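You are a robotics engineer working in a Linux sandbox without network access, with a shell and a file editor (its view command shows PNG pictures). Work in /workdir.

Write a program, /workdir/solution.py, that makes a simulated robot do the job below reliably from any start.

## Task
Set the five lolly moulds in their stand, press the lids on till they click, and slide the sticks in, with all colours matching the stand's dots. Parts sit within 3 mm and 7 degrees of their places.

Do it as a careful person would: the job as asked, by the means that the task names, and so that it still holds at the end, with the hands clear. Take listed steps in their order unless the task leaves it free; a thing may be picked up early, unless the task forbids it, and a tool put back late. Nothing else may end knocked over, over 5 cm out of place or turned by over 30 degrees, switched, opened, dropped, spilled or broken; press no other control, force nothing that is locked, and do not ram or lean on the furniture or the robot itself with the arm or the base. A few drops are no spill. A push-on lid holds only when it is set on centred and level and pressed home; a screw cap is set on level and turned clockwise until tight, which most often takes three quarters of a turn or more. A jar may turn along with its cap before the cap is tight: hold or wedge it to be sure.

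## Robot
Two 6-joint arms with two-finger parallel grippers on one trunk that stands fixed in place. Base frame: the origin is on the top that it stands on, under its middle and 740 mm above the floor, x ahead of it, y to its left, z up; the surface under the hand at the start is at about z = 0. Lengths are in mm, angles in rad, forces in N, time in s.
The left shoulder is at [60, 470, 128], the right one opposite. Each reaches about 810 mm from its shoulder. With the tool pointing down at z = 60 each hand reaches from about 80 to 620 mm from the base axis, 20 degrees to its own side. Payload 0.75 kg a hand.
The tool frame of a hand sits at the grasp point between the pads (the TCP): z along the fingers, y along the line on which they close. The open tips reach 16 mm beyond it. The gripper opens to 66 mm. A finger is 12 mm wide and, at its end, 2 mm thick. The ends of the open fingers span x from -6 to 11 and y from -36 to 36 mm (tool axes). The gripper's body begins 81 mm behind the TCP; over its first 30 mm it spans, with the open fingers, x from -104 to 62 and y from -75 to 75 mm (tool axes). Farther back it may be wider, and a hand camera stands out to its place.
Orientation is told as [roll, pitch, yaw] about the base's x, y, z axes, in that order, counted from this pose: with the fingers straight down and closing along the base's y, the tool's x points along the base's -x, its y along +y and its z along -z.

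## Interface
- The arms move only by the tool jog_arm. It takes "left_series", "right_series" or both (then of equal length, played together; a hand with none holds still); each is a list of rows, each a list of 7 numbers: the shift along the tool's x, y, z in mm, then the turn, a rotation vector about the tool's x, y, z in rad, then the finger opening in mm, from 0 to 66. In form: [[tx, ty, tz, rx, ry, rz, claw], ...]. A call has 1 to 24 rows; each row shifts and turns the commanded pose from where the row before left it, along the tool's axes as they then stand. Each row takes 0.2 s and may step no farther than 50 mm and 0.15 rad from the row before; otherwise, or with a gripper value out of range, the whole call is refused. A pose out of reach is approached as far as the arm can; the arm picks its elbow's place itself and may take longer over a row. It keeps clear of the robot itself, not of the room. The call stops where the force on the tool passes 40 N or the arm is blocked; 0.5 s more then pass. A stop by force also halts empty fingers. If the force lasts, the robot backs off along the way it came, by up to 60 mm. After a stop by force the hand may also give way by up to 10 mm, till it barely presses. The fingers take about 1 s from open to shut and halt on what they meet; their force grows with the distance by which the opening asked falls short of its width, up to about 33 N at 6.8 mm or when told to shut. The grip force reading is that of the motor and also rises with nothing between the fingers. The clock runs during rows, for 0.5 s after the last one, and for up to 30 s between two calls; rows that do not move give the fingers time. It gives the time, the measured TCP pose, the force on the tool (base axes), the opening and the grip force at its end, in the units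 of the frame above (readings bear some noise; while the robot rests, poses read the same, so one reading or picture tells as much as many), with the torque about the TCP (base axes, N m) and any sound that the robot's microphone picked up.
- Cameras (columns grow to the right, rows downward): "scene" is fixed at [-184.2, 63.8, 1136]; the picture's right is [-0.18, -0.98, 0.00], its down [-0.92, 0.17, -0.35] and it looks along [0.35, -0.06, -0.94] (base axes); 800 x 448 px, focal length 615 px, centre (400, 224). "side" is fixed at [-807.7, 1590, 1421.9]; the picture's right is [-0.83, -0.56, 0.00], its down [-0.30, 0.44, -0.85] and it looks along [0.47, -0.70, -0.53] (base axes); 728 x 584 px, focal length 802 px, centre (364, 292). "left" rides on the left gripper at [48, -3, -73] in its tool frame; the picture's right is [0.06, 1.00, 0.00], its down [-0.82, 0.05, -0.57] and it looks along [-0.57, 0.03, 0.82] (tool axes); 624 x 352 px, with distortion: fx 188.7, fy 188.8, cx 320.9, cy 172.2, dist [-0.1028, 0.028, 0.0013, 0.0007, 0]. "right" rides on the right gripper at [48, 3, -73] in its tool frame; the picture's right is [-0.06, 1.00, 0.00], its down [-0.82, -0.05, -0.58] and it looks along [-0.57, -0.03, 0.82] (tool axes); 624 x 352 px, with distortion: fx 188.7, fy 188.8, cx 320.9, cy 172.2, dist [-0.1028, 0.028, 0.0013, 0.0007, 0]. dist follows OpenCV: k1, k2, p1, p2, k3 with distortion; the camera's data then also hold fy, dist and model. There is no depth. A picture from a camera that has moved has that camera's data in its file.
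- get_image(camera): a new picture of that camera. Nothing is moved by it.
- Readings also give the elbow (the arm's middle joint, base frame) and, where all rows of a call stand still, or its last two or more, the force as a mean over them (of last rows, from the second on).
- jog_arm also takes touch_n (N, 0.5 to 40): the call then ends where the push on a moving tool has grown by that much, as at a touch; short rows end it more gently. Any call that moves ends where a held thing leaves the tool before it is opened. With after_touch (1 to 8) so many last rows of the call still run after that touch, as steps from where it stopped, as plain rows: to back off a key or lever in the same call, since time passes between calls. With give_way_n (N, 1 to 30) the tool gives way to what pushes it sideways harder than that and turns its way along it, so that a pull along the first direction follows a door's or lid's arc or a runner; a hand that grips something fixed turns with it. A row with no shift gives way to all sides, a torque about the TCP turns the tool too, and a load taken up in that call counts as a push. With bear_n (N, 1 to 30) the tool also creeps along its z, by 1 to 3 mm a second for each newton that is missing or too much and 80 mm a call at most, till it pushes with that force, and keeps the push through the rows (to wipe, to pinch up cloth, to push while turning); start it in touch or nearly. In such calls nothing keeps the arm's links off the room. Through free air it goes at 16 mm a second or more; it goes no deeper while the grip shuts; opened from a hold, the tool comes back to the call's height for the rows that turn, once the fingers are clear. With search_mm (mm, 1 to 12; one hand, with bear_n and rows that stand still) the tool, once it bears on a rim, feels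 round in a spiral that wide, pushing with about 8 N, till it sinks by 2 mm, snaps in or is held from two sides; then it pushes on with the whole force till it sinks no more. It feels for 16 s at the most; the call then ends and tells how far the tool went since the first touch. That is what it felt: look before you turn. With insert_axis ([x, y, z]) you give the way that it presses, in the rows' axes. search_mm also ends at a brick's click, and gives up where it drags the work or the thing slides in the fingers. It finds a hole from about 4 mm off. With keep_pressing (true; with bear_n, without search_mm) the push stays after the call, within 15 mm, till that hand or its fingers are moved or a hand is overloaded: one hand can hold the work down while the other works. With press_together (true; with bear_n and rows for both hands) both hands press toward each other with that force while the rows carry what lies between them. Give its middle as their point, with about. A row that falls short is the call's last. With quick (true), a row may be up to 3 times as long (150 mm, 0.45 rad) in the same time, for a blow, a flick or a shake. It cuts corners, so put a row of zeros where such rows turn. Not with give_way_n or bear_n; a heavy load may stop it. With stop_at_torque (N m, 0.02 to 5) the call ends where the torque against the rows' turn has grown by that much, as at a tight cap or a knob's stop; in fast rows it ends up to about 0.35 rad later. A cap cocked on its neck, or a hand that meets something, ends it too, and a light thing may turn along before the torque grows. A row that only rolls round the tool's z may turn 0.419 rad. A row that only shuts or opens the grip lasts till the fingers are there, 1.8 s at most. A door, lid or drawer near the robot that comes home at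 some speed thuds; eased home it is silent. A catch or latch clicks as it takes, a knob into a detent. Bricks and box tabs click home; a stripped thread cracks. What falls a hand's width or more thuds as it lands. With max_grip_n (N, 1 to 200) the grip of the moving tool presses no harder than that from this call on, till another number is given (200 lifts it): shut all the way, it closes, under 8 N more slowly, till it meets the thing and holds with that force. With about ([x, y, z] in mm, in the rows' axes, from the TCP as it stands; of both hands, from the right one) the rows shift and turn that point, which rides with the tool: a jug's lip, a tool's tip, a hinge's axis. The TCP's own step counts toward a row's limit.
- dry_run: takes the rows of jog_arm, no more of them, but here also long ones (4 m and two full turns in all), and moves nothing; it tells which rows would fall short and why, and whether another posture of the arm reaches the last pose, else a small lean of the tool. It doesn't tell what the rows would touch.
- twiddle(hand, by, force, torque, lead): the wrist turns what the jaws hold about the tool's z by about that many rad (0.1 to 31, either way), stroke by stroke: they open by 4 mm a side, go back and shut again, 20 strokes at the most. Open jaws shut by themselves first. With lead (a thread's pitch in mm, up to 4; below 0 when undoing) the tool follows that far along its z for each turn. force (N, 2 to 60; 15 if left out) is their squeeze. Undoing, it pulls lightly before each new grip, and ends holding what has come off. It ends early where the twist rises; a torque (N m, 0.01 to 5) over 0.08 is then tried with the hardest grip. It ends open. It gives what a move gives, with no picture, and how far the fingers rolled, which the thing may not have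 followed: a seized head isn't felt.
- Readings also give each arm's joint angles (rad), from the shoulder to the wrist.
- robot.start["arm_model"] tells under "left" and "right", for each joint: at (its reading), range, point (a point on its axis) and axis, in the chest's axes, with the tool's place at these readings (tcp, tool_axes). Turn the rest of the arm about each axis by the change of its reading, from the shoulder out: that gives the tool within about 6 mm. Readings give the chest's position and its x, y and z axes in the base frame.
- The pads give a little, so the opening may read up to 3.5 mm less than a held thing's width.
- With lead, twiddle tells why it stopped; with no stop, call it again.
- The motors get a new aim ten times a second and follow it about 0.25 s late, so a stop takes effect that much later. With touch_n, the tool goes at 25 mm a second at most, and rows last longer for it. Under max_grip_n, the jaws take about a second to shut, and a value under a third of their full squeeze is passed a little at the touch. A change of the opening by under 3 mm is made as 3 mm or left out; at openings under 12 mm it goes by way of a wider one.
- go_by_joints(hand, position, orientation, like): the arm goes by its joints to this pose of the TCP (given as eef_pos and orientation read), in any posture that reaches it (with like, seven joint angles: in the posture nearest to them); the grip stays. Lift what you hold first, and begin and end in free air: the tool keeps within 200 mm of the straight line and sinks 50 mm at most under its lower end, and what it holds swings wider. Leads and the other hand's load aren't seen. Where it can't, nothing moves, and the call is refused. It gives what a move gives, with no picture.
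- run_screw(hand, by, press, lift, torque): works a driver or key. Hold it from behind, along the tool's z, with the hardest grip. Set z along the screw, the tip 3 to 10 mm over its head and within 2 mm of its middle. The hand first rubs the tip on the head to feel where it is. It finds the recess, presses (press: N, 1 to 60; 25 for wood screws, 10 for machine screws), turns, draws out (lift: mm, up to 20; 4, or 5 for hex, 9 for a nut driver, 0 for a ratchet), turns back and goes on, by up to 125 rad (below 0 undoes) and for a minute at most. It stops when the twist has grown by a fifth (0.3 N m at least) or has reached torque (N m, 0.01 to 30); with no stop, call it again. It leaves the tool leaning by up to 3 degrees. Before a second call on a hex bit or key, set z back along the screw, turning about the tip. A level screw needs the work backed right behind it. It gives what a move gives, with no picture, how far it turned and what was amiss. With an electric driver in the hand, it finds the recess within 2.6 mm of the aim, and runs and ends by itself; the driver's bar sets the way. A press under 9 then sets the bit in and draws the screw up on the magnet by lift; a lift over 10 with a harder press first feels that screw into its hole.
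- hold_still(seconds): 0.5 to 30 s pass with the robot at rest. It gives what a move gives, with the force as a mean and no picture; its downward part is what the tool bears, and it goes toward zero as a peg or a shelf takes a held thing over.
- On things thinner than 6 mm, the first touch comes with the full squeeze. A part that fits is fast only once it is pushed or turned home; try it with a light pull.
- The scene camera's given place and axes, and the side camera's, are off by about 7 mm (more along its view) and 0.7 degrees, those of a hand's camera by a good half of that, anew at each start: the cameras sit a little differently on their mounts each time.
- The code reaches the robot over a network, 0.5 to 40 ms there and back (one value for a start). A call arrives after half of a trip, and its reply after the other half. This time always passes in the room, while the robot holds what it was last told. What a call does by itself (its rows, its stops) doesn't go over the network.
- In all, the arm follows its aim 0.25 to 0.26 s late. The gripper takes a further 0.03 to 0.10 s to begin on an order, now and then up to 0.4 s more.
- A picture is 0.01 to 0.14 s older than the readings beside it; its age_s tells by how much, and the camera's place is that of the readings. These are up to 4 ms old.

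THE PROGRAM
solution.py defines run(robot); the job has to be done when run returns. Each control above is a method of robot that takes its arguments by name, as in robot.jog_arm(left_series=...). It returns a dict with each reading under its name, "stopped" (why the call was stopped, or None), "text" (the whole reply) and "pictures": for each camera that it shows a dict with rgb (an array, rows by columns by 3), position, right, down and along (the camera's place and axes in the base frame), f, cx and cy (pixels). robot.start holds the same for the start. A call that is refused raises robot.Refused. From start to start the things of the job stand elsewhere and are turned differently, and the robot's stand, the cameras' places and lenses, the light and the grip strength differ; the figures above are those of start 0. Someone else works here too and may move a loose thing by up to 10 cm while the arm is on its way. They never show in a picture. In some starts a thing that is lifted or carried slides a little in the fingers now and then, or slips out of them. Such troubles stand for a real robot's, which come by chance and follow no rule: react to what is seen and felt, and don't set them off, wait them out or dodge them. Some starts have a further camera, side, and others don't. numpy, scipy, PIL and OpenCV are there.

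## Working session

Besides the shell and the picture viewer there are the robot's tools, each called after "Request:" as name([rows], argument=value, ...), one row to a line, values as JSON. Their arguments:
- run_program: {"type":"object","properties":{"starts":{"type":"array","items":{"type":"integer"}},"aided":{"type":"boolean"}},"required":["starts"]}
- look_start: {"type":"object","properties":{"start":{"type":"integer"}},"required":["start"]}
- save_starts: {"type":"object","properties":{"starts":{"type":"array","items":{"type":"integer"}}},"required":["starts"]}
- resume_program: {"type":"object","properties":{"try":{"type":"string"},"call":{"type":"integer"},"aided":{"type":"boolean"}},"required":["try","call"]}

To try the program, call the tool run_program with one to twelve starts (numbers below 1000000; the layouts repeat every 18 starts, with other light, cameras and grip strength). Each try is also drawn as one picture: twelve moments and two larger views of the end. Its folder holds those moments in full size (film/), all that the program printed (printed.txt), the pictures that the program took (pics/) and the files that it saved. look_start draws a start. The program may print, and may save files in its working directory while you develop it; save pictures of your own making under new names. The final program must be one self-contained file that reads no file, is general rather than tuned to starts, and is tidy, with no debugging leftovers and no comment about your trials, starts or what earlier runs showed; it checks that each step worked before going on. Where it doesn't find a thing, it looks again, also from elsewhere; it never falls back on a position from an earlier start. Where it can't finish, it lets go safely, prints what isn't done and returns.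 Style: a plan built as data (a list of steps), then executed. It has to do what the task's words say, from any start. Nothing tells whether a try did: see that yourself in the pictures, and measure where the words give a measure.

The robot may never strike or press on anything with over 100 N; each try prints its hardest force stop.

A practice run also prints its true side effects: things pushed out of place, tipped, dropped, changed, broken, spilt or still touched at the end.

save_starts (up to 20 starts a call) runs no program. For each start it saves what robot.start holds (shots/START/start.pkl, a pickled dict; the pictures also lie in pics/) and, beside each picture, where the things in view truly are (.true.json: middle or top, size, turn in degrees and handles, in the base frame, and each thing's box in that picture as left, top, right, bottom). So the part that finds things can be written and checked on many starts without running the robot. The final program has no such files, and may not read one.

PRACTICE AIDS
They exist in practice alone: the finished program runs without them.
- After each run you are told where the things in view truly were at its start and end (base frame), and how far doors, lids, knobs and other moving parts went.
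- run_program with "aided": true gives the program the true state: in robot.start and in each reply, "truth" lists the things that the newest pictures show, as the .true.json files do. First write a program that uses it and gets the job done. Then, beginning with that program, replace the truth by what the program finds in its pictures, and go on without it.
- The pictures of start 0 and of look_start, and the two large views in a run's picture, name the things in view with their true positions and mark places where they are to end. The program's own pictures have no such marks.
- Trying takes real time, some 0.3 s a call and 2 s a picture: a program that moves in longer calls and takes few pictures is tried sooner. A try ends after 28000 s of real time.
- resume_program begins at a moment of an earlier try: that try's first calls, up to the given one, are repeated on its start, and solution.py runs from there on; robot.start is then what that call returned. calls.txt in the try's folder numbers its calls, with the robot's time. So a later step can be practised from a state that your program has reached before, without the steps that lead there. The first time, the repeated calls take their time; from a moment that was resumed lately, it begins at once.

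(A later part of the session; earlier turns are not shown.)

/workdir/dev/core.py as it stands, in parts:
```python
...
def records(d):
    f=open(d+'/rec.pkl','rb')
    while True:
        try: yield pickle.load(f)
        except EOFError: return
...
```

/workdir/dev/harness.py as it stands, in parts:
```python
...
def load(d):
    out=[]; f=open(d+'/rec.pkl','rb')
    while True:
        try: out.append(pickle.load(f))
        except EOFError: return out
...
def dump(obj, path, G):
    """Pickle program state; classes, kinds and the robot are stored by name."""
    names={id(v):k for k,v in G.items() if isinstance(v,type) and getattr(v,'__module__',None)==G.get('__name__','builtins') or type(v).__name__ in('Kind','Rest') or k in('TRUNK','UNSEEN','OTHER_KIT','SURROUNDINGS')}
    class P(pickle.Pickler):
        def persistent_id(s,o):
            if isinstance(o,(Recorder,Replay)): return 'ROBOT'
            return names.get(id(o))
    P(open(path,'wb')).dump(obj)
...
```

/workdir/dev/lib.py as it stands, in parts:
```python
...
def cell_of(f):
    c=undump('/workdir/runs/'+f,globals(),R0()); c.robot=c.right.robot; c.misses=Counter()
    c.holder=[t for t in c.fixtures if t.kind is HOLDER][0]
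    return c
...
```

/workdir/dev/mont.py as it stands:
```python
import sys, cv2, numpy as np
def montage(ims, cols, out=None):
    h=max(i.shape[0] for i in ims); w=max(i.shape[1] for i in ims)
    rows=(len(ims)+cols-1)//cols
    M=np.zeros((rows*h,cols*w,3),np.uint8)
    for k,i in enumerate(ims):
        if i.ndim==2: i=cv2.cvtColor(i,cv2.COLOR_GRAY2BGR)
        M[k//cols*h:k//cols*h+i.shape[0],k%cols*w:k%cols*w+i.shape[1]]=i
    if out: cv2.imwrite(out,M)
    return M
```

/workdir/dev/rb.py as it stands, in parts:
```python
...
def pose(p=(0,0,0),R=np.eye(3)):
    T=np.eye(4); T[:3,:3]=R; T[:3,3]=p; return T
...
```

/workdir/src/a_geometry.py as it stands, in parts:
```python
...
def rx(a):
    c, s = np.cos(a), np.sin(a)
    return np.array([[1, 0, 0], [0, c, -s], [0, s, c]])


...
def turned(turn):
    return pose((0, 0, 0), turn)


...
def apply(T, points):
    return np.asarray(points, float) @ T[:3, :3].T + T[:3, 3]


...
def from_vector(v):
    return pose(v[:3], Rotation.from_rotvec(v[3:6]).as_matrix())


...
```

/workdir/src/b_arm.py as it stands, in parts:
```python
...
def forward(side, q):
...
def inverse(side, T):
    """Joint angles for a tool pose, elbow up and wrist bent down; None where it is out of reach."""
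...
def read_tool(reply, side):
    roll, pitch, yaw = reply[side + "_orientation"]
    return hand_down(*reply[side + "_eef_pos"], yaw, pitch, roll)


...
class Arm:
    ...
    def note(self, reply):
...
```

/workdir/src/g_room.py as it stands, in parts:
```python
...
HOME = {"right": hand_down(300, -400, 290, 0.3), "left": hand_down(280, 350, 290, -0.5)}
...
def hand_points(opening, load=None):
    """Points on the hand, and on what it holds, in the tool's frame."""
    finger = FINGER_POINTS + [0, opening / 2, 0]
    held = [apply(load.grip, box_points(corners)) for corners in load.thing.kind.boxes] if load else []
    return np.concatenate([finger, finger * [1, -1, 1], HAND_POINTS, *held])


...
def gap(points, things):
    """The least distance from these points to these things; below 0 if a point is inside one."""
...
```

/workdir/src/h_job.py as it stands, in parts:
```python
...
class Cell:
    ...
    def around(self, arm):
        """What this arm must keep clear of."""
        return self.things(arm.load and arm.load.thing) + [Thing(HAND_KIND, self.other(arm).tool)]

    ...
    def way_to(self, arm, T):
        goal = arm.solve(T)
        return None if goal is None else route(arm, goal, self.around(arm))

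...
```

```bash
cd /workdir && cat src/e_stand.py src/f_finding.py; cat dev/build.py dev/tail_run.py; cat dev/lib.py
```

```text
# ---------------------------------------------------------------- the stand, and calibrating by its dots

STAND_TOP = 84.0
SLOTS = np.array([100.0, 50.0, 0.0, -50.0, -100.0])
DOT_RADIUS = 5.8
DOTS = np.array([(x, y, STAND_TOP) for y in SLOTS for x in (-34.5, 34.5)])
DOT_MARKS = [Mark((DOT_RADIUS, DOT_RADIUS, DOT_RADIUS, STAND_TOP), dot[:2], 1.2) for dot in DOTS]
SLOT_MARKS = [Mark((21.75, 12.75, 4.6, STAND_TOP), (0, y), 2.5) for y in SLOTS]
STAND_FACE = Shape([], DOT_MARKS + SLOT_MARKS)

STAND = Kind("stand", Shape([Loft((44, 135, 1, 0), (44, 135, 1, STAND_TOP), 8)]),
             [box((-44, 44), (-135, 135), (0, STAND_TOP)), box((-50, 50), (-135, 135), (0, 3))])

Spot = namedtuple("Spot", "pixel hue place")


def find_spots(view):
    """Round patches of colour that would be about a dot's size at the height of the stand's top."""
    spots = []
    for level in (0.2, 0.33, 0.45):
        count, labels, boxes, _ = cv2.connectedComponentsWithStats(((view.strength > level) & (view.value > 45)).astype(np.uint8))
        for k in range(1, count):
            x, y, w, h, area = boxes[k]
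            if not 10 < area < 1500 or min(x, y) < 4 or x + w + 4 > view.size[0] or y + h + 4 > view.size[1]:
                continue
            window = np.s_[y - 4:y + h + 4, x - 4:x + w + 4]
            core = (labels[window] == k).astype(np.uint8)
            near, around = (cv2.dilate(core, np.ones((n, n), np.uint8)) > 0 for n in (5, 7))
            if not view.clear[window][near].all():
                continue
            tone = view.rgb[window] - view.rgb[window].mean(2, keepdims=True)
            inner = (core > 0) & (view.strength[window] >= np.median(view.strength[window][core > 0]))
            ground = np.median(tone[around & ~near], axis=0)
            own = np.median(tone[inner], axis=0) - ground
            share = np.clip((tone[near] - ground) @ own / (own @ own + 1e-6), 0, 1)
            pixels = np.argwhere(near)[:, ::-1] + [x - 4, y - 4]
            if share.sum() < 8:
                continue
            middle = share @ pixels / share.sum()
            places = view.at_height(np.r_[[middle], pixels[share > 0.5]], STAND_TOP)
            radii = 2 * np.sqrt(np.abs(np.linalg.eigvalsh(np.cov(places[1:, :2].T)))) if len(places) > 4 else np.zeros(2)
            if 0.7 * DOT_RADIUS < radii[0] and radii[1] < min(1.45 * DOT_RADIUS, 1.45 * radii[0]) \
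                    and all(norm(middle - spot.pixel) > 4 for spot in spots):
                hue = np.median((view.hue[window][inner] + 60) % 360 - 60)
                spots.append(Spot(middle, hue, places[0]))
    return spots


def match_dots(spots, hues=None):
    """The stand's pose and which spot is which dot, from a pair of like spots and those that line up with it.

    Without the slots' hues, every slot has to show a dot.
    """
    places, seen = np.array([spot.place for spot in spots]), np.array([spot.hue for spot in spots])
    best = (0, None, {})
    for a in range(len(spots)):
        for b in range(len(spots)):
            span = places[b] - places[a]
            if span[0] <= 0 or not 55 < norm(span) < 85 or abs(seen[a] - seen[b]) > 14:
                continue
            for slot in range(len(SLOTS)):
                R, size = rz(heading(span)), norm(span) / (DOTS[1, 0] - DOTS[0, 0])
                expected = places[a] + size * (DOTS - DOTS[2 * slot]) @ R.T
                gaps = norm(expected[:, None] - places[None]) / (5 + 0.13 * norm(expected - places[a]))[:, None]
                if hues is not None:
                    gaps += np.abs(np.repeat(hues, 2)[:, None] - seen[None]) > np.where(seen < 80, 12, 35)
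                pairs = {dot: spots[k] for dot, k in enumerate(gaps.argmin(1)) if gaps[dot, k] < 1}
                score = len(pairs) - gaps.min(1)[list(pairs)].sum() / 4
                if score > best[0] and (hues is not None or len({dot // 2 for dot in pairs}) == len(SLOTS)):
                    middle = np.mean([spot.place - R @ DOTS[dot] for dot, spot in pairs.items()], axis=0)
                    best = (score, pose(middle * [1, 1, 0], R), pairs)
    return best[1:] if len(best[2]) >= (7 if hues is None else 4) else (None, {})


def calibrate(arms, sightings, stand):
    """Find the arms' joint offsets, their cameras' mounts and the stand's pose from views of the dots.

    Gives the stand's pose and the median miss in pixels.
    """
    per_arm = np.r_[np.full(6, 0.05), np.full(3, 4.0), np.full(3, 0.006)]
    scale = np.r_[200.0, 200.0, 0.5, np.tile(per_arm, len(arms))]

    def unpack(values):
        values = values * scale
        own = {arm.side: (v[:6], from_vector(v[6:]) @ arm.given_mount) for arm, v in zip(arms, values[3:].reshape(-1, 12))}
        return stand @ pose((*values[:2], 0), rz(values[2])), own

    def misses(values):
        place, own = unpack(values)
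        found = []
        for view, pairs in sightings:
            offsets, mount = own[view.side]
            dots = apply(inv(forward(view.side, view.read + offsets) @ mount) @ place, DOTS[list(pairs)])
            found.append(view.lens_map(dots) - [spot.pixel for spot in pairs.values()])
        return np.r_[np.concatenate(found).ravel(), 0.2 * values]

    values = np.r_[np.zeros(3), np.concatenate([np.r_[arm.offsets, np.zeros(6)] for arm in arms])] / scale
    for loss, tolerance in (("soft_l1", 2.0), ("cauchy", 0.5)):
        values = least_squares(misses, values, loss=loss, f_scale=tolerance, max_nfev=40).x
    place, own = unpack(values)
    for arm in arms:
        arm.offsets, arm.mount = own[arm.side]
    return place, np.median(np.abs(misses(values)[:-len(values)]))


# ---------------------------------------------------------------- finding things

# A way for a part to rest: its pose when its middle is over the origin, the turn after which it looks the same
# again, and the height and half sizes of the patch that it makes when seen from above.
Rest = namedtuple("Rest", "kind pose period height half")
QUARTER_TURN = turned(rz(np.pi / 2))
MOULD_LYING = Rest(MOULD, pose((0, 0, 12), rx(0.07 - np.pi / 2)) @ shift(z=MOULD_LENGTH / 2), 2 * np.pi, 21.0, (20, 42.5))
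LID_UPRIGHT = Rest(LID, np.eye(4), np.pi, 12.0, (27, 18))
LID_UPSIDE_DOWN = LID_UPRIGHT._replace(pose=LID_FLIP)       # from afar it passes for an upright one
STICK_STANDING = Rest(STICK, shift(z=STICK_TOP), np.pi, 97.0, (12, 7))
RESTS = [MOULD_LYING, LID_UPRIGHT, STICK_STANDING,
         Rest(MOULD, pose((0, 0, 20.6), rx(0.085 - np.pi / 2)) @ shift(z=MOULD_LENGTH / 2) @ QUARTER_TURN, 2 * np.pi, 34.0, (13, 42.5)),
         Rest(MOULD, shift(z=MOULD_LENGTH), np.pi, 80.0, (23, 14)),
         Rest(LID, pose((0, 0, 17), rx(-np.pi / 2)) @ shift(z=-LID_HEIGHT / 2), 2 * np.pi, 26.0, (27, 11)),
         Rest(STICK, pose((0, 0, 5), rx(-np.pi / 2)) @ shift(z=HANDLE / 2), 2 * np.pi, 8.0, (10, 22)),
         Rest(STICK, pose((0, 0, 10), rx(-np.pi / 2)) @ shift(z=HANDLE / 2) @ QUARTER_TURN, 2 * np.pi, 16.0, (6, 22))]
CARD_LEANING = pose((0, 0, 3), ry(-np.pi / 3)) @ shift(x=148.5)
TABLE = np.array([(-60.0, -660.0), (660.0, 300.0)])


def grid(low, high, step):
    xs, ys = (np.arange(a, b + step / 2, step) for a, b in zip(low, high))
    return np.stack(np.meshgrid(xs, ys, [0.0], indexing="ij"), -1)[:, :, 0]


def patches(rest, colour, views, behind, region):
    """Poses at which these views, laid over one another from above, show the part's patch; the plainest first."""
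    step = 2.5
    points = grid(*region, step) + [0, 0, rest.height]
    rises, count = np.zeros((2, *points.shape[:2])), np.zeros(points.shape[:2])
    for view in views:
        seen = view.sees(points.reshape(-1, 3), behind).reshape(count.shape)
        weight = seen * unit(view.eye - points)[..., 2].clip(0) ** 4
        rise = 8 * np.array(np.gradient(cv2.GaussianBlur(view.sample(view.tint(colour), view.project(points)), (0, 0), 0.8)))
        rises += weight * rise / np.maximum(np.hypot(*rise), 1)
        count += weight
    rises /= count + 0.08
    inflow = -(np.gradient(rises[0], axis=0) + np.gradient(rises[1], axis=1)).astype(np.float32)
    turns, size = np.arange(0, np.pi, np.pi / 18), step * np.ceil(np.hypot(*rest.half) / step)
    window = grid((-size, -size), (size, size), step)
    masks = [np.clip(0.5 + (rest.half - np.abs(window @ rz(turn))[..., :2]).min(2) / step, 0, 1) for turn in turns]
    scores = np.array([cv2.filter2D(inflow, -1, mask) for mask in masks]) * step / (4 * sum(rest.half))
    plain, width = scores.max(0), 2 * int(1.5 * min(rest.half) / step) + 1
    peaks = np.argwhere((plain > 0.2) & (plain == cv2.dilate(plain, np.ones((width, width), np.uint8))))
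    peaks = sorted(map(tuple, peaks), key=lambda peak: -plain[peak])
    return [pose(points[i, j] * [1, 1, 0], rz(turns[scores[:, i, j].argmax()])) for i, j in peaks]


def best_views(views, place, behind, count=3):
    """The views that show this place from nearest and most from above."""
    about = place + np.array([(0, 0, 0), (18, 0, 0), (-18, 0, 0), (0, 18, 0), (0, -18, 0)])
    merits = [view.sees(about, behind).mean() ** 2 * (view.eye - place)[2] / norm(view.eye - place) ** 2.5 for view in views]
    return [views[k] for k in np.argsort(merits)[::-1][:count] if merits[k] > 0.25 * max(merits)]


def fit_resting(rest, guess, views, colour, behind):
    middle = guess @ inv(rest.pose) @ shift(z=rest.height)
    shape = Shape(STICK.shape.solids[:1]) if rest is STICK_STANDING else rest.kind.shape     # the holder hides the blade
    return fit(shape, guess, views, leeway(6, 2, 0.15, 0.01), 8, colour, behind, frame=middle)


def possible(kind, fits, things):
    """Those fits in which a part is not inside one of these things, the best attested first."""
    return sorted((result for result in fits if gap(apply(result.pose, box_points(kind.boxes[0])), things) > -8),
                  key=lambda result: -result.match * result.count / (result.count + 40))


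def find(rest, colour, views, behind, region=TABLE, most=1):
    """Parts that rest in this way, as fits, the best first. The hands differ a little on places, so each looks alone."""
    fits, found = [], []
    for own in filter(None, ([view for view in views if view.side == side] for side in MIRROR)):
        for place in patches(rest, colour, own, behind, region)[:most + 2]:
            showing = best_views(own, apply(place, (0, 0, rest.height)), behind)
            twins = [place @ rest.pose, place @ HALF_TURN @ rest.pose][:round(rest.period / np.pi)]
            fits += [fit_resting(rest, twin, showing, colour, behind) for twin in twins if showing]
    for result in possible(rest.kind, fits, behind):
        place = result.pose @ inv(rest.pose)
        if result.match > 0.52 and result.count > 30 and all(apart(other.pose @ inv(rest.pose), place)[0] > 2 * min(rest.half) for other in found):
            found.append(result)
    return found[:most]


def find_card(views, stand):
    """The instruction card, which leans back somewhere beyond the stand and is lighter than what surrounds it."""
    middle = apply(stand.pose, (220, 0, 0))
    views = best_views(views, middle + [40, 0, 70], [stand], 6)
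    poses = [pose(middle, rz(turn)) @ CARD_LEANING for turn in np.arange(-0.24, 0.25, 0.03)]
    shifts = grid((-150, -160), (110, 160), 7.0).reshape(-1, 3)
    rim, outward = (column[::2] for column in (CARD.shape.solids[0].top, CARD.shape.solids[0].normals))
    total, count = np.zeros((2, len(poses), len(shifts)))
    for k, T in enumerate(poses):
        for view in views:
            inner, outer = (view.project(apply(T, rim + side * outward) + shifts[:, None]) for side in (-6, 6))
            seen = view.shows(inner) & view.shows(outer)
            total[k] += np.sum(seen * np.clip(2 * (view.sample(view.tint(None), inner) - view.sample(view.tint(None), outer)), -1, 1), 1)
            count[k] += seen.sum(1)
    scores = total / (count + 20)
    turn, move = np.unravel_index(scores.argmax(), scores.shape)
    T = pose(shifts[move]) @ poses[turn]
    result = fit(CARD.shape, T, views, leeway(8, 1, 0.04, 0.005), 12, frame=T @ inv(CARD_LEANING))
    return Thing(CARD, result.pose) if scores.max() > 0.3 else None


def find_sticks(views, behind):
    """The holder and the sticks in it, from the row that the plainest sticks make."""
    seats = np.array([(0, k * STICK_PITCH, 0) for k in range(-2, 3)])
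    tops = [result.pose[:3, 3] * [1, 1, 0] for colour in HUES for result in find(STICK_STANDING, colour, views, behind)]
    best = (0.0, None, None)
    for a, b in combinations(tops, 2):
        steps = round(norm(b - a) / STICK_PITCH)
        for first in range(len(seats) - steps) if steps and abs(norm(b - a) - steps * STICK_PITCH) < 4 else ():
            R = rz(heading(b - a) - np.pi / 2)
            T = pose((a + b - R @ (seats[first] + seats[first + steps])) / 2, R)
            handles = apply(T, seats + [0, 0, STICK_TOP - 8])
            showing = best_views(views, handles[2], behind, 4)
            tints = np.array([sum(view.sample(view.tint(colour), view.project(handles)) * view.sees(handles, behind)
                                  for view in showing) for colour in HUES]) / max(len(showing), 1)
            colours, places = linear_sum_assignment(-tints)
            best = max(best, (tints[colours, places].mean(), T, places), key=lambda entry: entry[0])
    score, T, places = best
    if score < 0.45:
        return None, []
    misses = [(seat, top) for seat in seats for top in apply(inv(T), tops) if norm(top - seat) < 8]
    slope, offset = np.polyfit([seat[1] for seat, _ in misses], [top[0] for _, top in misses], 1)
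    T = T @ pose((offset, np.mean([top[1] - seat[1] for seat, top in misses]), 0), rz(-slope))
    return Thing(HOLDER, T), [Thing(STICK, T @ pose(seats[k]) @ STICK_STANDING.pose, colour) for colour, k in zip(HUES, places)]
"""python3 dev/build.py [tail.py [RESUME]]: concatenate src into solution.py, with a development tail if given."""
import glob,sys
s=''.join(open(f).read() for f in sorted(glob.glob('/workdir/src/*.py')))
if len(sys.argv)>1:
    s+='\n\nimport sys; sys.path.insert(0,"/workdir/dev")\nfrom harness import *\nnp.set_printoptions(precision=3,suppress=True,linewidth=200)\n'
    s+='RESUME=%r\n'%(sys.argv[2] if len(sys.argv)>2 else None)+open('/workdir/dev/common_tail.py').read()+open(sys.argv[1]).read()
open('/workdir/solution.py','w').write(s)
def run(robot):
    cell=begin(robot,RESUME); first=getattr(cell,'step',0); t0=time.time()
    G=globals(); att0=attempt
    def att1(cell,title,action,arguments=()):
        def act(*a):
            try: action(*a)
            except Exception as e: note('TROUBLE',title,repr(e),[f.name for f in traceback.extract_tb(e.__traceback__)][1:]); raise
        ok=att0(cell,title,act,arguments)
        if title=='draw back': ckpt(cell,'recovered')
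        return ok
    G['attempt']=att1
    for k,step in enumerate(PLAN):
        if k<first: continue
        cell.step=k
        if k>2: ckpt(cell,'%s t=%d'%(step.title,time.time()-t0))
        if not carry_out(cell,step): print('NOT DONE',step.title); return
    print('ALL DONE')
exec(open('/workdir/dev/core.py').read())
class R0:
    class Refused(Exception): pass
    def dry_run(s,**k): return {'text':''}
def cell_of(f):
    c=undump('/workdir/runs/'+f,globals(),R0()); c.robot=c.right.robot; c.misses=Counter()
    c.holder=[t for t in c.fixtures if t.kind is HOLDER][0]
    return c
def case(run,ck,base=0):
    c=cell_of('%s/ck/%d.pkl'%(run,ck)); _,V=views_of(run,'%s/ck/%d.pkl'%(run,ck),base)
    p=([p for p in c.parts if p.lost]+[None])[0]; ns=[n for n in V if n>ck]
    return c,p,V,ns
def calls(run,a,b,side='right',base=0):
    for n,(m,k,r) in enumerate(records('/workdir/runs/'+run),base):
        if a<=n<=b and not isinstance(r,str): print(n,m,r.get(side+'_eef_pos'),r.get(side+'_orientation'),r.get(side+'_joint angles'),r.get(side+'_wrist_force'),len(k.get(side+'_series',[])),r['text'][:300] if m=='dry_run' or 'reach' in r['text'] else '')
```

```bash
cd /workdir && ls runs | tail -20; ls runs/030_start55 runs/030_start55/ck; cat runs/030_start55/log.txt | cut -c1-200 | grep -v "^fit" | tail -120; cat dev/core.py | head -80
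```

```text
025_start42
025_start43
025_start44
025_start45
025_start46
025_start48
026_start47
026_start49
026_start50
026_start51
026_start52
026_start53
026_start54
026_start55
027_start51
028_start56
028_start57
028_start59
029_start59
030_start55
runs/030_start55:
calls.txt
ck
film
film.png
fits
log.txt
pics
printed.txt
rec.pkl
solution.py

runs/030_start55/ck:
1040.pkl
437.pkl
456.pkl
471.pkl
539.pkl
558.pkl
573.pkl
654.pkl
674.pkl
689.pkl
780.pkl
799.pkl
898.pkl
918.pkl
933.pkl
957.pkl
720 settle right 0 [-0.3 -0.1 -0.3 | -0.1 0.3 -0.1]
721 grip right 0 {'max_grip_n': 10.0} -> 20.5 9.5 None
723 fit measure_hold yellow m 0.90 n 160 [0.8 0.2 -1.0 | -0.0 0.4 -0.1] at [ 240.1 -331.5   88.4]
728 fit measure_hold yellow m 0.85 n 160 [-0.7 0.1 -0.6 | -0.1 1.1 -0.1] at [229.1  51.   26.2]
730 grip right 32.5 {} -> 32.3 0.1 None
737 fit locate yellow m 0.89 n 182 [-0.1 -1.0 0.3 | 0.5 -0.0 0.2] at [229.8  51.    5.5]
739 fit locate yellow m 0.88 n 182 [-0.0 0.2 1.4 | 0.7 -0.0 -0.1] at [229.8  51.2   7.1]
740 settle left 0 [-0.4 0.5 -0.7 | -0.1 -0.1 0.1]
741 grip left 0 {'max_grip_n': 10.0} -> 20.5 9.1 None
746 fit measure_hold yellow m 0.87 n 156 [0.7 0.1 -0.1 | -0.1 0.1 -0.1] at [258.6  47.3 167.7]
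750 fit hand_over yellow m 0.97 n 75 [-4.1 -0.5 2.7 | -0.8 -0.6 -0.1] at [259.4  43.  169.9]
758 settle right 6 [-0.3 1.1 0.8 | 0.3 -0.0 -0.2]
759 grip right 0 {'max_grip_n': 18.0} -> 10.2 16.2 None
760 grip left 40.5 {} -> 40.3 0.1 None
766 fit measure_hold yellow m 0.97 n 106 [-0.0 0.1 0.2 | -0.1 -0.2 0.1] at [ 347.2 -216.   247. ]
766 fit locate_stand None m 1.00 n 205 [-0.8 0.5 -0.2 | -0.0 0.0 -0.2] at [ 300.8 -214.6   -0.4]
766 fit locate_seated yellow m 0.85 n 154 [0.3 -1.2 -0.7 | 0.1 -0.1 -0.8] at [ 301.5 -216.2   93.4]
772 settle right 4 [-0.7 -0.0 2.5 | 0.3 -0.1 0.2]
776 grip right 18.2 {} -> 18.2 0.0 None
780 fit locate_stand None m 1.00 n 7 [0.1 -0.4 0.1 | -0.0 0.0 0.1] at [ 300.9 -214.9   -0.3]
780 fit locate_seated yellow m 0.91 n 74 [-0.6 0.7 0.9 | 0.2 0.1 0.1] at [ 301.  -215.8  149.1]
780 == ckpt slide stick 4 in t=458
784 fit locate green m 1.00 n 66 [-2.8 -0.1 0.6 | -0.0 -0.1 0.5] at [ 436.7 -490.4  109.6]
786 fit locate green m 1.00 n 82 [-0.1 0.1 0.2 | 0.1 -0.2 -0.2] at [ 436.6 -490.3  109.8]
787 settle right 0 [-0.4 0.3 -0.6 | -0.1 -0.2 -0.0]
788 grip right 0 {'max_grip_n': 18.0} -> 10.2 15.9 None
793 grip right 20.2 {} -> 20.1 0.0 None
794 DROP green stick
799 == ckpt recovered
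814 fit look_closely green m 0.79 n 539 [-0.1 0.0 -0.0 | -0.2 0.8 -0.0] at [ 378.5 -278.2    4.8]
814 fit look_closely green m 0.59 n 323 [0.5 -0.8 -5.4 | -14.3 -2.4 -0.4] at [ 365.6 -222.4    8.8]
814 fit look_closely green m 0.46 n 388 [0.4 -1.4 -4.9 | 3.4 1.9 -1.5] at [ 363.6 -224.1  102.6]
818 fit locate green m 0.91 n 169 [0.3 -1.8 2.2 | 0.2 0.1 0.5] at [ 379.  -280.     6.9]
820 fit locate green m 0.93 n 167 [0.1 0.3 -0.8 | 0.3 0.1 -0.3] at [ 379.  -279.7    5.9]
821 settle right 0 [-0.3 -0.7 -1.4 | -0.2 0.1 -0.5]
822 grip right 0 {'max_grip_n': 10.0} -> 20.5 8.4 None
824 fit measure_hold green m 0.77 n 115 [1.3 -0.2 0.0 | 2.4 4.3 3.0] at [ 379.1 -280.5   79.6]
824 fit measure_hold green m 0.54 n 122 [-1.5 0.0 -4.8 | 0.9 3.2 1.0] at [ 377.2 -275.9   76.5]
824 fit measure_hold green m 0.33 n 148 [2.1 -0.1 3.3 | -0.2 4.3 -0.7] at [ 377.5 -276.9   76.1]
824 fit measure_hold green m 0.33 n 166 [-0.3 -0.6 0.5 | -0.1 0.3 -0.7] at [ 375.4 -270.5   71.5]
824 fit measure_hold green m 0.50 n 96 [-0.2 -0.2 1.5 | -0.0 -5.3 0.0] at [ 378.9 -279.6   79.7]
824 fit measure_hold green m 0.28 n 88 [-2.1 -0.2 -3.7 | -0.1 -2.1 -0.0] at [ 377.3 -275.8   77.2]
824 fit measure_hold green m 0.26 n 155 [4.2 -0.0 3.2 | -0.0 9.8 -0.1] at [ 377.3 -276.9   75.2]
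824 fit measure_hold green m 0.30 n 167 [0.5 0.5 0.5 | -0.1 7.1 0.0] at [ 374.2 -270.9   70.9]
824 fit measure_hold green m 0.74 n 37 [-2.5 -0.2 4.6 | -0.1 -1.4 -0.1] at [ 378.7 -278.8   80.4]
824 fit measure_hold green m 0.77 n 37 [-4.0 -0.1 -1.0 | -0.1 -1.6 -0.1] at [ 377.1 -275.1   77.8]
824 fit measure_hold green m 0.31 n 145 [3.3 -1.5 0.5 | 2.8 -12.5 0.2] at [ 379.1 -279.1   77.6]
824 fit measure_hold green m 0.91 n 110 [0.9 1.0 0.5 | -2.7 4.3 0.6] at [ 378.5 -280.1   79.5]
829 fit measure_hold green m 0.96 n 113 [-0.4 -0.2 1.6 | -0.4 -0.1 0.2] at [242.4  29.   25.5]
831 grip right 32.5 {} -> 32.3 0.0 None
838 fit locate green m 0.89 n 183 [2.6 0.9 1.0 | 0.0 0.5 1.7] at [240.6  30.2   6.2]
840 fit locate green m 0.88 n 183 [-0.3 0.0 0.5 | 0.0 0.7 -0.0] at [240.3  30.2   6.9]
841 settle left 0 [-0.7 1.1 -1.1 | 0.0 -0.0 -0.3]
842 grip left 0 {'max_grip_n': 10.0} -> 20.5 8.7 None
847 fit measure_hold green m 0.85 n 158 [0.3 0.1 -0.4 | -0.1 0.1 -0.3] at [259.   46.3 167.1]
851 fit hand_over green m 0.84 n 80 [-3.8 -0.8 2.7 | -1.3 -0.3 -0.8] at [259.7  42.3 169.6]
855 settle right 2 [0.9 -0.3 1.2 | 0.3 0.3 0.4]
856 grip right 0 {'max_grip_n': 18.0} -> 10.2 17.0 None
857 grip left 40.5 {} -> 40.3 0.2 None
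863 fit measure_hold green m 0.97 n 106 [-0.0 0.3 2.0 | -0.5 -0.9 0.1] at [ 343.9 -264.6  246.1]
863 fit locate_stand None m 0.48 n 235 [2.2 3.3 0.6 | -0.0 0.0 -0.9] at [ 303.  -211.6    0.3]
863 fit locate_seated green m 0.34 n 154 [0.6 -0.9 -0.1 | 0.0 0.0 -0.3] at [ 301.2 -266.4   94.1]
875 fit measure_hold green m 1.00 n 105 [-0.1 -0.1 0.1 | -0.0 0.2 0.3] at [ 347.6 -264.6  242.8]
875 fit locate_stand None m 0.51 n 225 [2.4 3.5 0.6 | 0.0 0.0 -0.9] at [ 303.2 -211.4    0.3]
875 fit locate_seated green m 0.33 n 154 [0.3 0.0 0.4 | -0.0 -0.0 0.1] at [ 300.9 -265.5   94.6]
881 fit locate_stand None m 0.99 n 255 [-0.1 -0.1 -0.5 | 0.0 -0.0 0.3] at [ 302.3 -222.8   -0.5]
884 fit measure_hold green m 1.00 n 106 [0.2 -0.1 -0.2 | -0.0 -0.2 0.3] at [ 345.8 -273.4  246.9]
884 fit locate_stand None m 1.00 n 222 [-0.8 0.0 0.5 | 0.0 -0.0 -0.1] at [ 301.5 -222.7   -0. ]
884 fit locate_seated green m 0.83 n 154 [0.4 -0.8 -0.6 | 0.1 0.0 0.2] at [ 300.8 -274.    93.9]
890 settle right 4 [1.0 -1.1 -1.8 | 0.1 -0.4 0.2]
894 grip right 18.2 {} -> 18.2 0.1 None
898 fit locate_stand None m 1.00 n 12 [0.2 -0.1 0.1 | -0.0 0.0 0.1] at [ 301.7 -222.8    0. ]
898 fit locate_seated green m 0.95 n 62 [0.9 -0.0 0.2 | -0.6 0.0 0.7] at [ 301.9 -274.2  148.8]
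898 == ckpt slide stick 5 in t=604
902 fit locate blue m 1.00 n 66 [-3.9 -0.4 1.7 | -0.1 -0.0 1.0] at [ 436.5 -456.7  110.7]
904 fit locate blue m 1.00 n 81 [-0.6 -0.0 0.4 | 0.1 -0.3 -0.9] at [ 435.8 -456.8  111.1]
906 settle right 1 [-0.6 0.4 1.3 | -0.3 -0.1 0.1]
907 grip right 0 {'max_grip_n': 18.0} -> 10.2 17.8 None
912 grip right 20.2 {} -> 20.1 0.0 None
913 DROP blue stick
918 == ckpt recovered
933 fit look_closely blue m 0.86 n 508 [0.0 -0.0 0.2 | 0.2 0.6 0.0] at [ 236.9 -169.9    5.9]
933 == ckpt DRAG blue stick [ 238. -192.    6.]
936 fit locate blue m 0.85 n 188 [0.0 0.1 0.6 | 0.1 0.0 1.2] at [ 236.4 -169.8    6.6]
937 grip right 0 {} -> 0.0 15.9 None
938 settle right 0 [1.3 -0.6 0.5 | 0.3 0.1 -0.3]
942 grip right 30 {} -> 30.0 0.1 None
942 dragged to [ 212. -177.    6.]
957 fit look_closely blue m 0.80 n 515 [0.2 -0.2 0.5 | 0.6 -5.9 -0.3] at [ 236.2 -165.8    5.7]
957 == ckpt DRAG blue stick [ 236. -188.    5.]
960 fit locate blue m 0.90 n 185 [0.0 0.3 -0.0 | -0.1 0.0 0.1] at [ 236.2 -165.5    5.7]
961 grip right 0 {} -> 0.0 17.6 None
962 settle right 0 [-0.6 0.5 -0.2 | 0.3 0.3 -0.0]
966 grip right 30 {} -> 30.0 0.1 None
966 dragged to [ 210. -173.    5.]
981 fit look_closely blue m 0.81 n 514 [-0.0 -0.1 0.1 | 0.0 2.2 0.1] at [ 186.8 -134.     6.3]
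986 fit locate blue m 0.90 n 185 [-0.0 0.8 1.0 | 0.2 0.1 -0.1] at [ 186.8 -133.1    7.4]
988 fit locate blue m 0.91 n 185 [-0.6 0.9 1.0 | -0.0 -0.0 0.0] at [ 186.2 -132.3    8.4]
990 settle right 1 [-0.4 0.4 0.9 | 0.1 -0.3 0.0]
991 grip right 0 {'max_grip_n': 10.0} -> 20.5 8.6 None
993 fit measure_hold blue m 0.87 n 154 [0.2 0.1 -0.5 | 0.1 -0.3 0.7] at [ 185.6 -131.2   86.6]
997 fit measure_hold blue m 0.88 n 154 [-0.1 -0.1 0.7 | 0.2 -0.3 -0.1] at [231.5  50.1  23.3]
999 grip right 32.5 {} -> 32.3 0.1 None
1006 fit locate blue m 0.90 n 182 [-1.2 0.6 0.4 | 0.5 -0.0 0.0] at [228.8  52.6   5.6]
1008 fit locate blue m 0.89 n 183 [-0.2 -0.0 0.6 | 0.5 -0.0 -0.0] at [228.6  52.5   6.4]
1009 settle left 0 [0.4 -0.0 -0.4 | -0.1 -0.1 -0.0]
1010 grip left 0 {'max_grip_n': 10.0} -> 20.5 9.0 None
1015 fit measure_hold blue m 0.87 n 155 [0.6 0.1 -0.3 | -0.1 -0.1 -0.1] at [258.2  48.2 166.2]
1019 fit hand_over blue m 0.88 n 80 [-4.8 -1.4 4.1 | -0.9 -0.7 -1.5] at [259.   43.1 170.1]
1021 settle right 0 [-0.9 -0.2 -0.2 | 0.3 -0.1 -0.0]
1022 grip right 0 {'max_grip_n': 18.0} -> 10.2 17.9 None
1023 grip left 40.5 {} -> 40.3 0.0 None
1029 fit measure_hold blue m 1.00 n 99 [-0.4 0.2 3.6 | -0.6 -0.4 0.1] at [ 344.1 -323.4  244.1]
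1029 fit locate_stand None m 0.99 n 187 [-0.2 0.1 0.0 | 0.0 -0.0 -0.1] at [ 301.5 -222.7    0. ]
1029 fit locate_seated blue m 0.73 n 154 [-0.8 -0.3 -0.4 | 0.0 -0.1 0.6] at [ 300.4 -323.3   94.2]
1032 settle right 1 [0.5 -0.0 -1.3 | 0.1 -0.1 -0.2]
1036 grip right 18.2 {} -> 18.2 0.1 None
1040 fit locate_stand None m 0.00 n 0 [-0.0 -0.0 0.0 | 0.0 0.0 -0.0] at [ 301.5 -222.7    0. ]
1040 fit locate_seated blue m 1.00 n 62 [0.4 0.3 0.7 | 0.2 -0.0 2.9] at [ 300.7 -322.9  149.3]
1040 == ckpt draw the hands clear t=790
import glob,sys,pickle,os,time
sys.path.insert(0,'/workdir/dev')
for f in sorted(glob.glob('/workdir/src/*.py')): exec(compile(open(f).read(),f,'exec'),globals())
from mont import montage
np.set_printoptions(precision=3,suppress=True,linewidth=200)
def draw(view,items,size=480,pad=10,behind=(),full=False,label=''):
    """items: list of (shape,T)"""
    U=[view.outline(s,T,behind) for s,T in items]; u=np.concatenate([x[1] for x in U]) if U else np.zeros((0,2))
    if full or len(u)==0: k=size/352; A=np.array([[k,0,0],[0,k,0]],float); wh=(int(624*k),size)
    else: c=(u.min(0)+u.max(0))/2; w=(u.max(0)-u.min(0)).max()+2*pad; k=size/w; A=np.array([[k,0,size/2-k*c[0]],[0,k,size/2-k*c[1]]]); wh=(size,size)
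    src=view.raw[:,:,::-1].copy(); edge=cv2.dilate(view.clear,np.ones((3,3),np.uint8))-view.clear; src[edge>0]=(src[edge>0]*.5+[100,0,100]).astype(np.uint8)
    im=cv2.warpAffine(src,A,wh,flags=cv2.INTER_CUBIC)
    for e,u,n,w in U:
        for a,o in zip(u@A[:,:2].T+A[:,2],e.outer): cv2.circle(im,tuple(np.round(a*8).astype(int).tolist()),7 if full else 9,(0,255,0) if o else (255,255,0),-1,cv2.LINE_AA,3)
    cv2.putText(im,str(label),(5,size-8),0,.55,(0,0,0),4); cv2.putText(im,str(label),(5,size-8),0,.55,(0,255,255),1)
    return im
class Fake: pass
def fake_arm(side,pic,T,width=66):
    a=Fake(); a.side=side; a.given_mount=a.mount=inv(T)@read_camera(pic); a.offsets=np.zeros(6); a.white=np.ones(3); a.width=width; a.read=inverse(side,T); return a
def survey(d):
    D=pickle.load(open(d+'/survey.pkl','rb')); arms={}
    for side,x in D['arms'].items():
        a=arms[side]=Fake(); a.__dict__.update(x); a.side=side; a.load=None
    V=[]
    for f in D['views']:
        a=arms[f['side']]; a.read=f['read']; a.width=f['width']; V.append(View(dict(f['pic'],rgb=cv2.imdecode(f['pic']['rgb'],1)),a))
    D['V']=V; D['arm']=arms; D['start']=int(d.split('start')[-1]); return D
def surveys(): return sorted([os.path.dirname(f) for f in glob.glob('/workdir/runs/*/survey.pkl')],key=lambda d:int(d.split('start')[-1]))
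def truth(k):
    T={}
    for f in glob.glob(f'/workdir/shots/{k%18}/pics/*.true.json'):
        for t in __import__('json').load(open(f))['things']: T[(t['name'],tuple(t['centre']))]=t
    return list(T.values())
from harness import load,unpack,undump,Replay,End
def fmt(v): return '['+' '.join('%.1f'%x for x in v[:3])+' | '+' '.join('%.1f'%np.degrees(x) for x in v[3:])+']'
def records(d):
    f=open(d+'/rec.pkl','rb')
    while True:
        try: yield pickle.load(f)
        except EOFError: return
class Views(dict):
    def __getitem__(s,n):
        a,r,w=dict.__getitem__(s,n); p=unpack(r)['pictures'][a.side]; a.read=inverse(a.side,read_camera(p)@inv(a.given_mount)); a.width=w; return View(p,a)
def views_of(run,ck=None,base=0):
    """call number -> View (made on demand), using the calibration of a checkpoint"""
    d=glob.glob('/workdir/runs/'+run+'*')[0]
    ck='/workdir/runs/'+ck if ck else sorted(glob.glob(d+'/ck/*.pkl'),key=lambda f:int(os.path.basename(f)[:-4]))[0]
    cell=undump(ck,globals(),None); out=Views(); width={'left':66,'right':66}
    for n,(m,k,r) in enumerate(records(d)):
        if isinstance(r,str): continue
        for s in width: width[s]=r.get(s+'_width',width[s])
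        if m=='get_image' and k['camera'] in width: out[base+n]=(getattr(cell,k['camera']),r,width[k['camera']])
    return cell,out
```

```bash
cd /workdir && cat > dev/q1.py <<'E'
exec(open('/workdir/dev/lib.py').read())
c=cell_of('030_start55/ck/799.pkl')
rec={}
for n,(m,k,r) in enumerate(records('/workdir/runs/030_start55'),438):
    if 780<=n<=863:
        if not isinstance(r,str): r={a:b for a,b in r.items() if a!='pictures'}
        rec[n]=(m,k,r)
for n in range(826,838):
    m,k,r=rec[n]
    print(n,m,list(k),r.get('right_eef_pos'),r.get('right_orientation'),r.get('right_joint angles'),r.get('right_wrist_force'),len(k.get('right_series',[])),r.get('clock'))
pickle.dump(rec,open('/tmp/rec1.pkl','wb'))
print([ (str(p),p.pose[:3,3].round(),p.lost) for p in c.parts])
E
python3 dev/q1.py; sed -n 826,838p runs/030_start55/calls.txt | cut -c1-200
```

```text
826 dry_run ['right_series'] None None None None 17 None
827 jog_arm ['right_series'] [291.3, -26.8, 201.0] [-0.134, -0.454, 0.325] [1.262, 0.365, 0.0, 1.234, -0.45, 1.396, 1.014] [-3.5, -7.6, -2.3] 24 1136.7
828 jog_arm ['right_series'] [237.2, 30.8, 97.3] [0.157, -0.666, -0.037] [1.456, 0.506, 0.0, 1.436, -0.742, 1.079, 1.761] [-0.8, 1.1, 2.4] 10 1139.2
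829 jog_arm ['right_series'] [240.9, 30.6, 47.0] [0.16, -0.672, -0.034] [1.45, 0.578, 0.0, 1.497, -0.806, 0.977, 1.866] [0.1, 1.0, 2.2] 4 1140.5
830 get_image ['camera'] None None None None 0 None
831 jog_arm ['right_series'] [238.6, 31.9, 26.9] [0.152, -0.675, -0.033] [1.457, 0.62, 0.0, 1.499, -0.827, 0.96, 1.909] [0.9, 0.3, 3.9] 4 1142.0
832 jog_arm ['right_series'] [238.0, 31.6, 24.9] [0.152, -0.672, -0.028] [1.457, 0.621, 0.0, 1.504, -0.827, 0.953, 1.909] [0.1, 1.9, 1.5] 1 1142.9
833 jog_arm ['right_series'] [191.7, 22.9, 82.8] [0.147, -0.67, -0.028] [1.553, 0.496, 0.0, 1.51, -0.761, 1.1, 1.874] [0.9, 1.7, -3.9] 5 1144.5
834 dry_run ['right_series'] None None None None 16 None
835 jog_arm ['right_series'] [298.9, -403.2, 295.4] [-0.01, -0.031, 0.271] [0.281, -0.363, 0.0, 1.714, -0.01, 1.759, 0.007] [3.6, 2.4, 3.7] 19 1153.7
836 dry_run ['left_series'] None None None None 0 None
837 dry_run ['left_series'] None None None None 0 None
[('red stick', array([ 300., -115.,  148.]), False), ('orange stick', array([ 300., -165.,  148.]), False), ('yellow stick', array([ 301., -216.,  148.]), False), ('green stick', array([ 365., -231.,  121.]), True), ('blue stick', array([ 440., -456.,  109.]), False), ('red lid', array([ 301., -115.,   94.]), False), ('orange lid', array([ 300., -166.,   94.]), False), ('yellow lid', array([ 302., -217.,   94.]), False), ('green lid', array([ 301., -265.,   94.]), False), ('blue lid', array([ 301., -314.,   94.]), False), ('mould', array([ 301., -265.,   99.]), False), ('mould', array([ 301., -115.,   99.]), False), ('mould', array([ 301., -215.,   99.]), False), ('mould', array([ 300., -166.,   99.]), False), ('mould', array([ 302., -315.,   99.]), False)]
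826 1136.7 s jog_arm
827 1139.2 s jog_arm
828 1140.5 s jog_arm
829 1140.6 s get_image
830 1142.0 s jog_arm
831 1142.9 s jog_arm
832 1144.5 s jog_arm
833 1149.3 s dry_run
834 1153.7 s jog_arm
835 1153.8 s dry_run
836 1153.8 s dry_run
837 1157.1 s jog_arm
838 1157.1 s get_image
```

```bash
cd /workdir && cat > dev/q2.py <<'E'
exec(open('/workdir/dev/lib.py').read())
c=cell_of('030_start55/ck/799.pkl')
rec=pickle.load(open('/tmp/rec1.pkl','rb'))
a=c.right; a.note(rec[833][2]); a.opening=32.5
g=[p for p in c.parts if p.lost][0]; g.lost=False; g.pose=pose((242,29,5))@turned(rx(-np.pi/2))
way=c.way_to(a,HOME['right'])
pts=hand_points(32.5)
print(len(way))
def cl(q):
    P=apply(forward('right',q),pts)
    return [(round(gap(P,[t])),str(t)) for t in c.around(a)]
prev=a.joints
for q in way:
    print(forward('right',q)[:3,3].round(), sorted(cl(q))[:2], sorted(cl((q+prev)/2))[:1]); prev=q
print('sent')
T=read_tool(rec[833][2],'right')
for row in rec[835][1]['right_series']:
    T=T@from_vector(np.array(row[:6]))
    q=inverse('right',T)+a.offsets
    print(forward('right',q)[:3,3].round(), sorted(cl(q))[:2])
E
python3 dev/q2.py
```

```text
16
[210.   7.  89.] [(8, 'trunk'), (62, 'green stick')] [(-1, 'trunk')]
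[244. -19. 107.] [(43, 'stand'), (47, 'trunk')] [(28, 'trunk')]
[273. -48. 125.] [(26, 'stand'), (28, 'red lid')] [(31, 'stand')]
[297. -79. 141.] [(4, 'red stick'), (13, 'red lid')] [(15, 'red lid')]
[ 317. -111.  157.] [(8, 'red stick'), (24, 'orange stick')] [(-4, 'red stick')]
[ 333. -144.  172.] [(17, 'red stick'), (21, 'orange stick')] [(8, 'red stick')]
[ 344. -177.  187.] [(34, 'orange stick'), (40, 'yellow stick')] [(30, 'orange stick')]
[ 352. -209.  201.] [(49, 'yellow stick'), (53, 'orange stick')] [(42, 'orange stick')]
[ 355. -241.  214.] [(58, 'yellow stick'), (80, 'orange stick')] [(52, 'yellow stick')]
[ 354. -271.  227.] [(76, 'yellow stick'), (97, 'green lid')] [(66, 'yellow stick')]
[ 350. -300.  240.] [(100, 'blue lid'), (100, 'blue stick')] [(88, 'yellow stick')]
[ 343. -326.  252.] [(100, 'blue lid'), (100, 'blue stick')] [(100, 'blue lid')]
[ 334. -351.  263.] [(100, 'blue lid'), (100, 'blue stick')] [(100, 'blue lid')]
[ 322. -372.  274.] [(100, 'blue lid'), (100, 'blue stick')] [(100, 'blue lid')]
[ 308. -391.  285.] [(100, 'blue lid'), (100, 'blue stick')] [(100, 'blue lid')]
[ 300. -400.  290.] [(100, 'blue lid'), (100, 'blue stick')] [(100, 'blue lid')]
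sent
[216.   0.  85.] [(14, 'trunk'), (57, 'green stick')]
[233. -13.  94.] [(33, 'trunk'), (48, 'stand')]
[249. -26. 103.] [(34, 'stand'), (49, 'red lid')]
[264. -41. 112.] [(23, 'stand'), (34, 'red lid')]
[277. -56. 121.] [(20, 'red lid'), (21, 'stand')]
[301. -87. 138.] [(-3, 'red stick'), (11, 'red lid')]
[ 321. -119.  155.] [(6, 'red stick'), (16, 'orange stick')]
[ 336. -152.  171.] [(19, 'red stick'), (23, 'orange stick')]
[ 346. -184.  187.] [(36, 'orange stick'), (40, 'yellow stick')]
[ 353. -217.  201.] [(48, 'yellow stick'), (57, 'orange stick')]
[ 355. -248.  216.] [(60, 'yellow stick'), (85, 'orange stick')]
[ 353. -278.  229.] [(81, 'yellow stick'), (98, 'green lid')]
[ 349. -306.  243.] [(100, 'blue lid'), (100, 'blue stick')]
[ 341. -331.  255.] [(100, 'blue lid'), (100, 'blue stick')]
[ 330. -355.  267.] [(100, 'blue lid'), (100, 'blue stick')]
[ 317. -376.  279.] [(100, 'blue lid'), (100, 'blue stick')]
[ 303. -394.  290.] [(100, 'blue lid'), (100, 'blue stick')]
[ 295. -402.  295.] [(100, 'blue lid'), (100, 'blue stick')]
[ 295. -402.  295.] [(100, 'blue lid'), (100, 'blue stick')]
```

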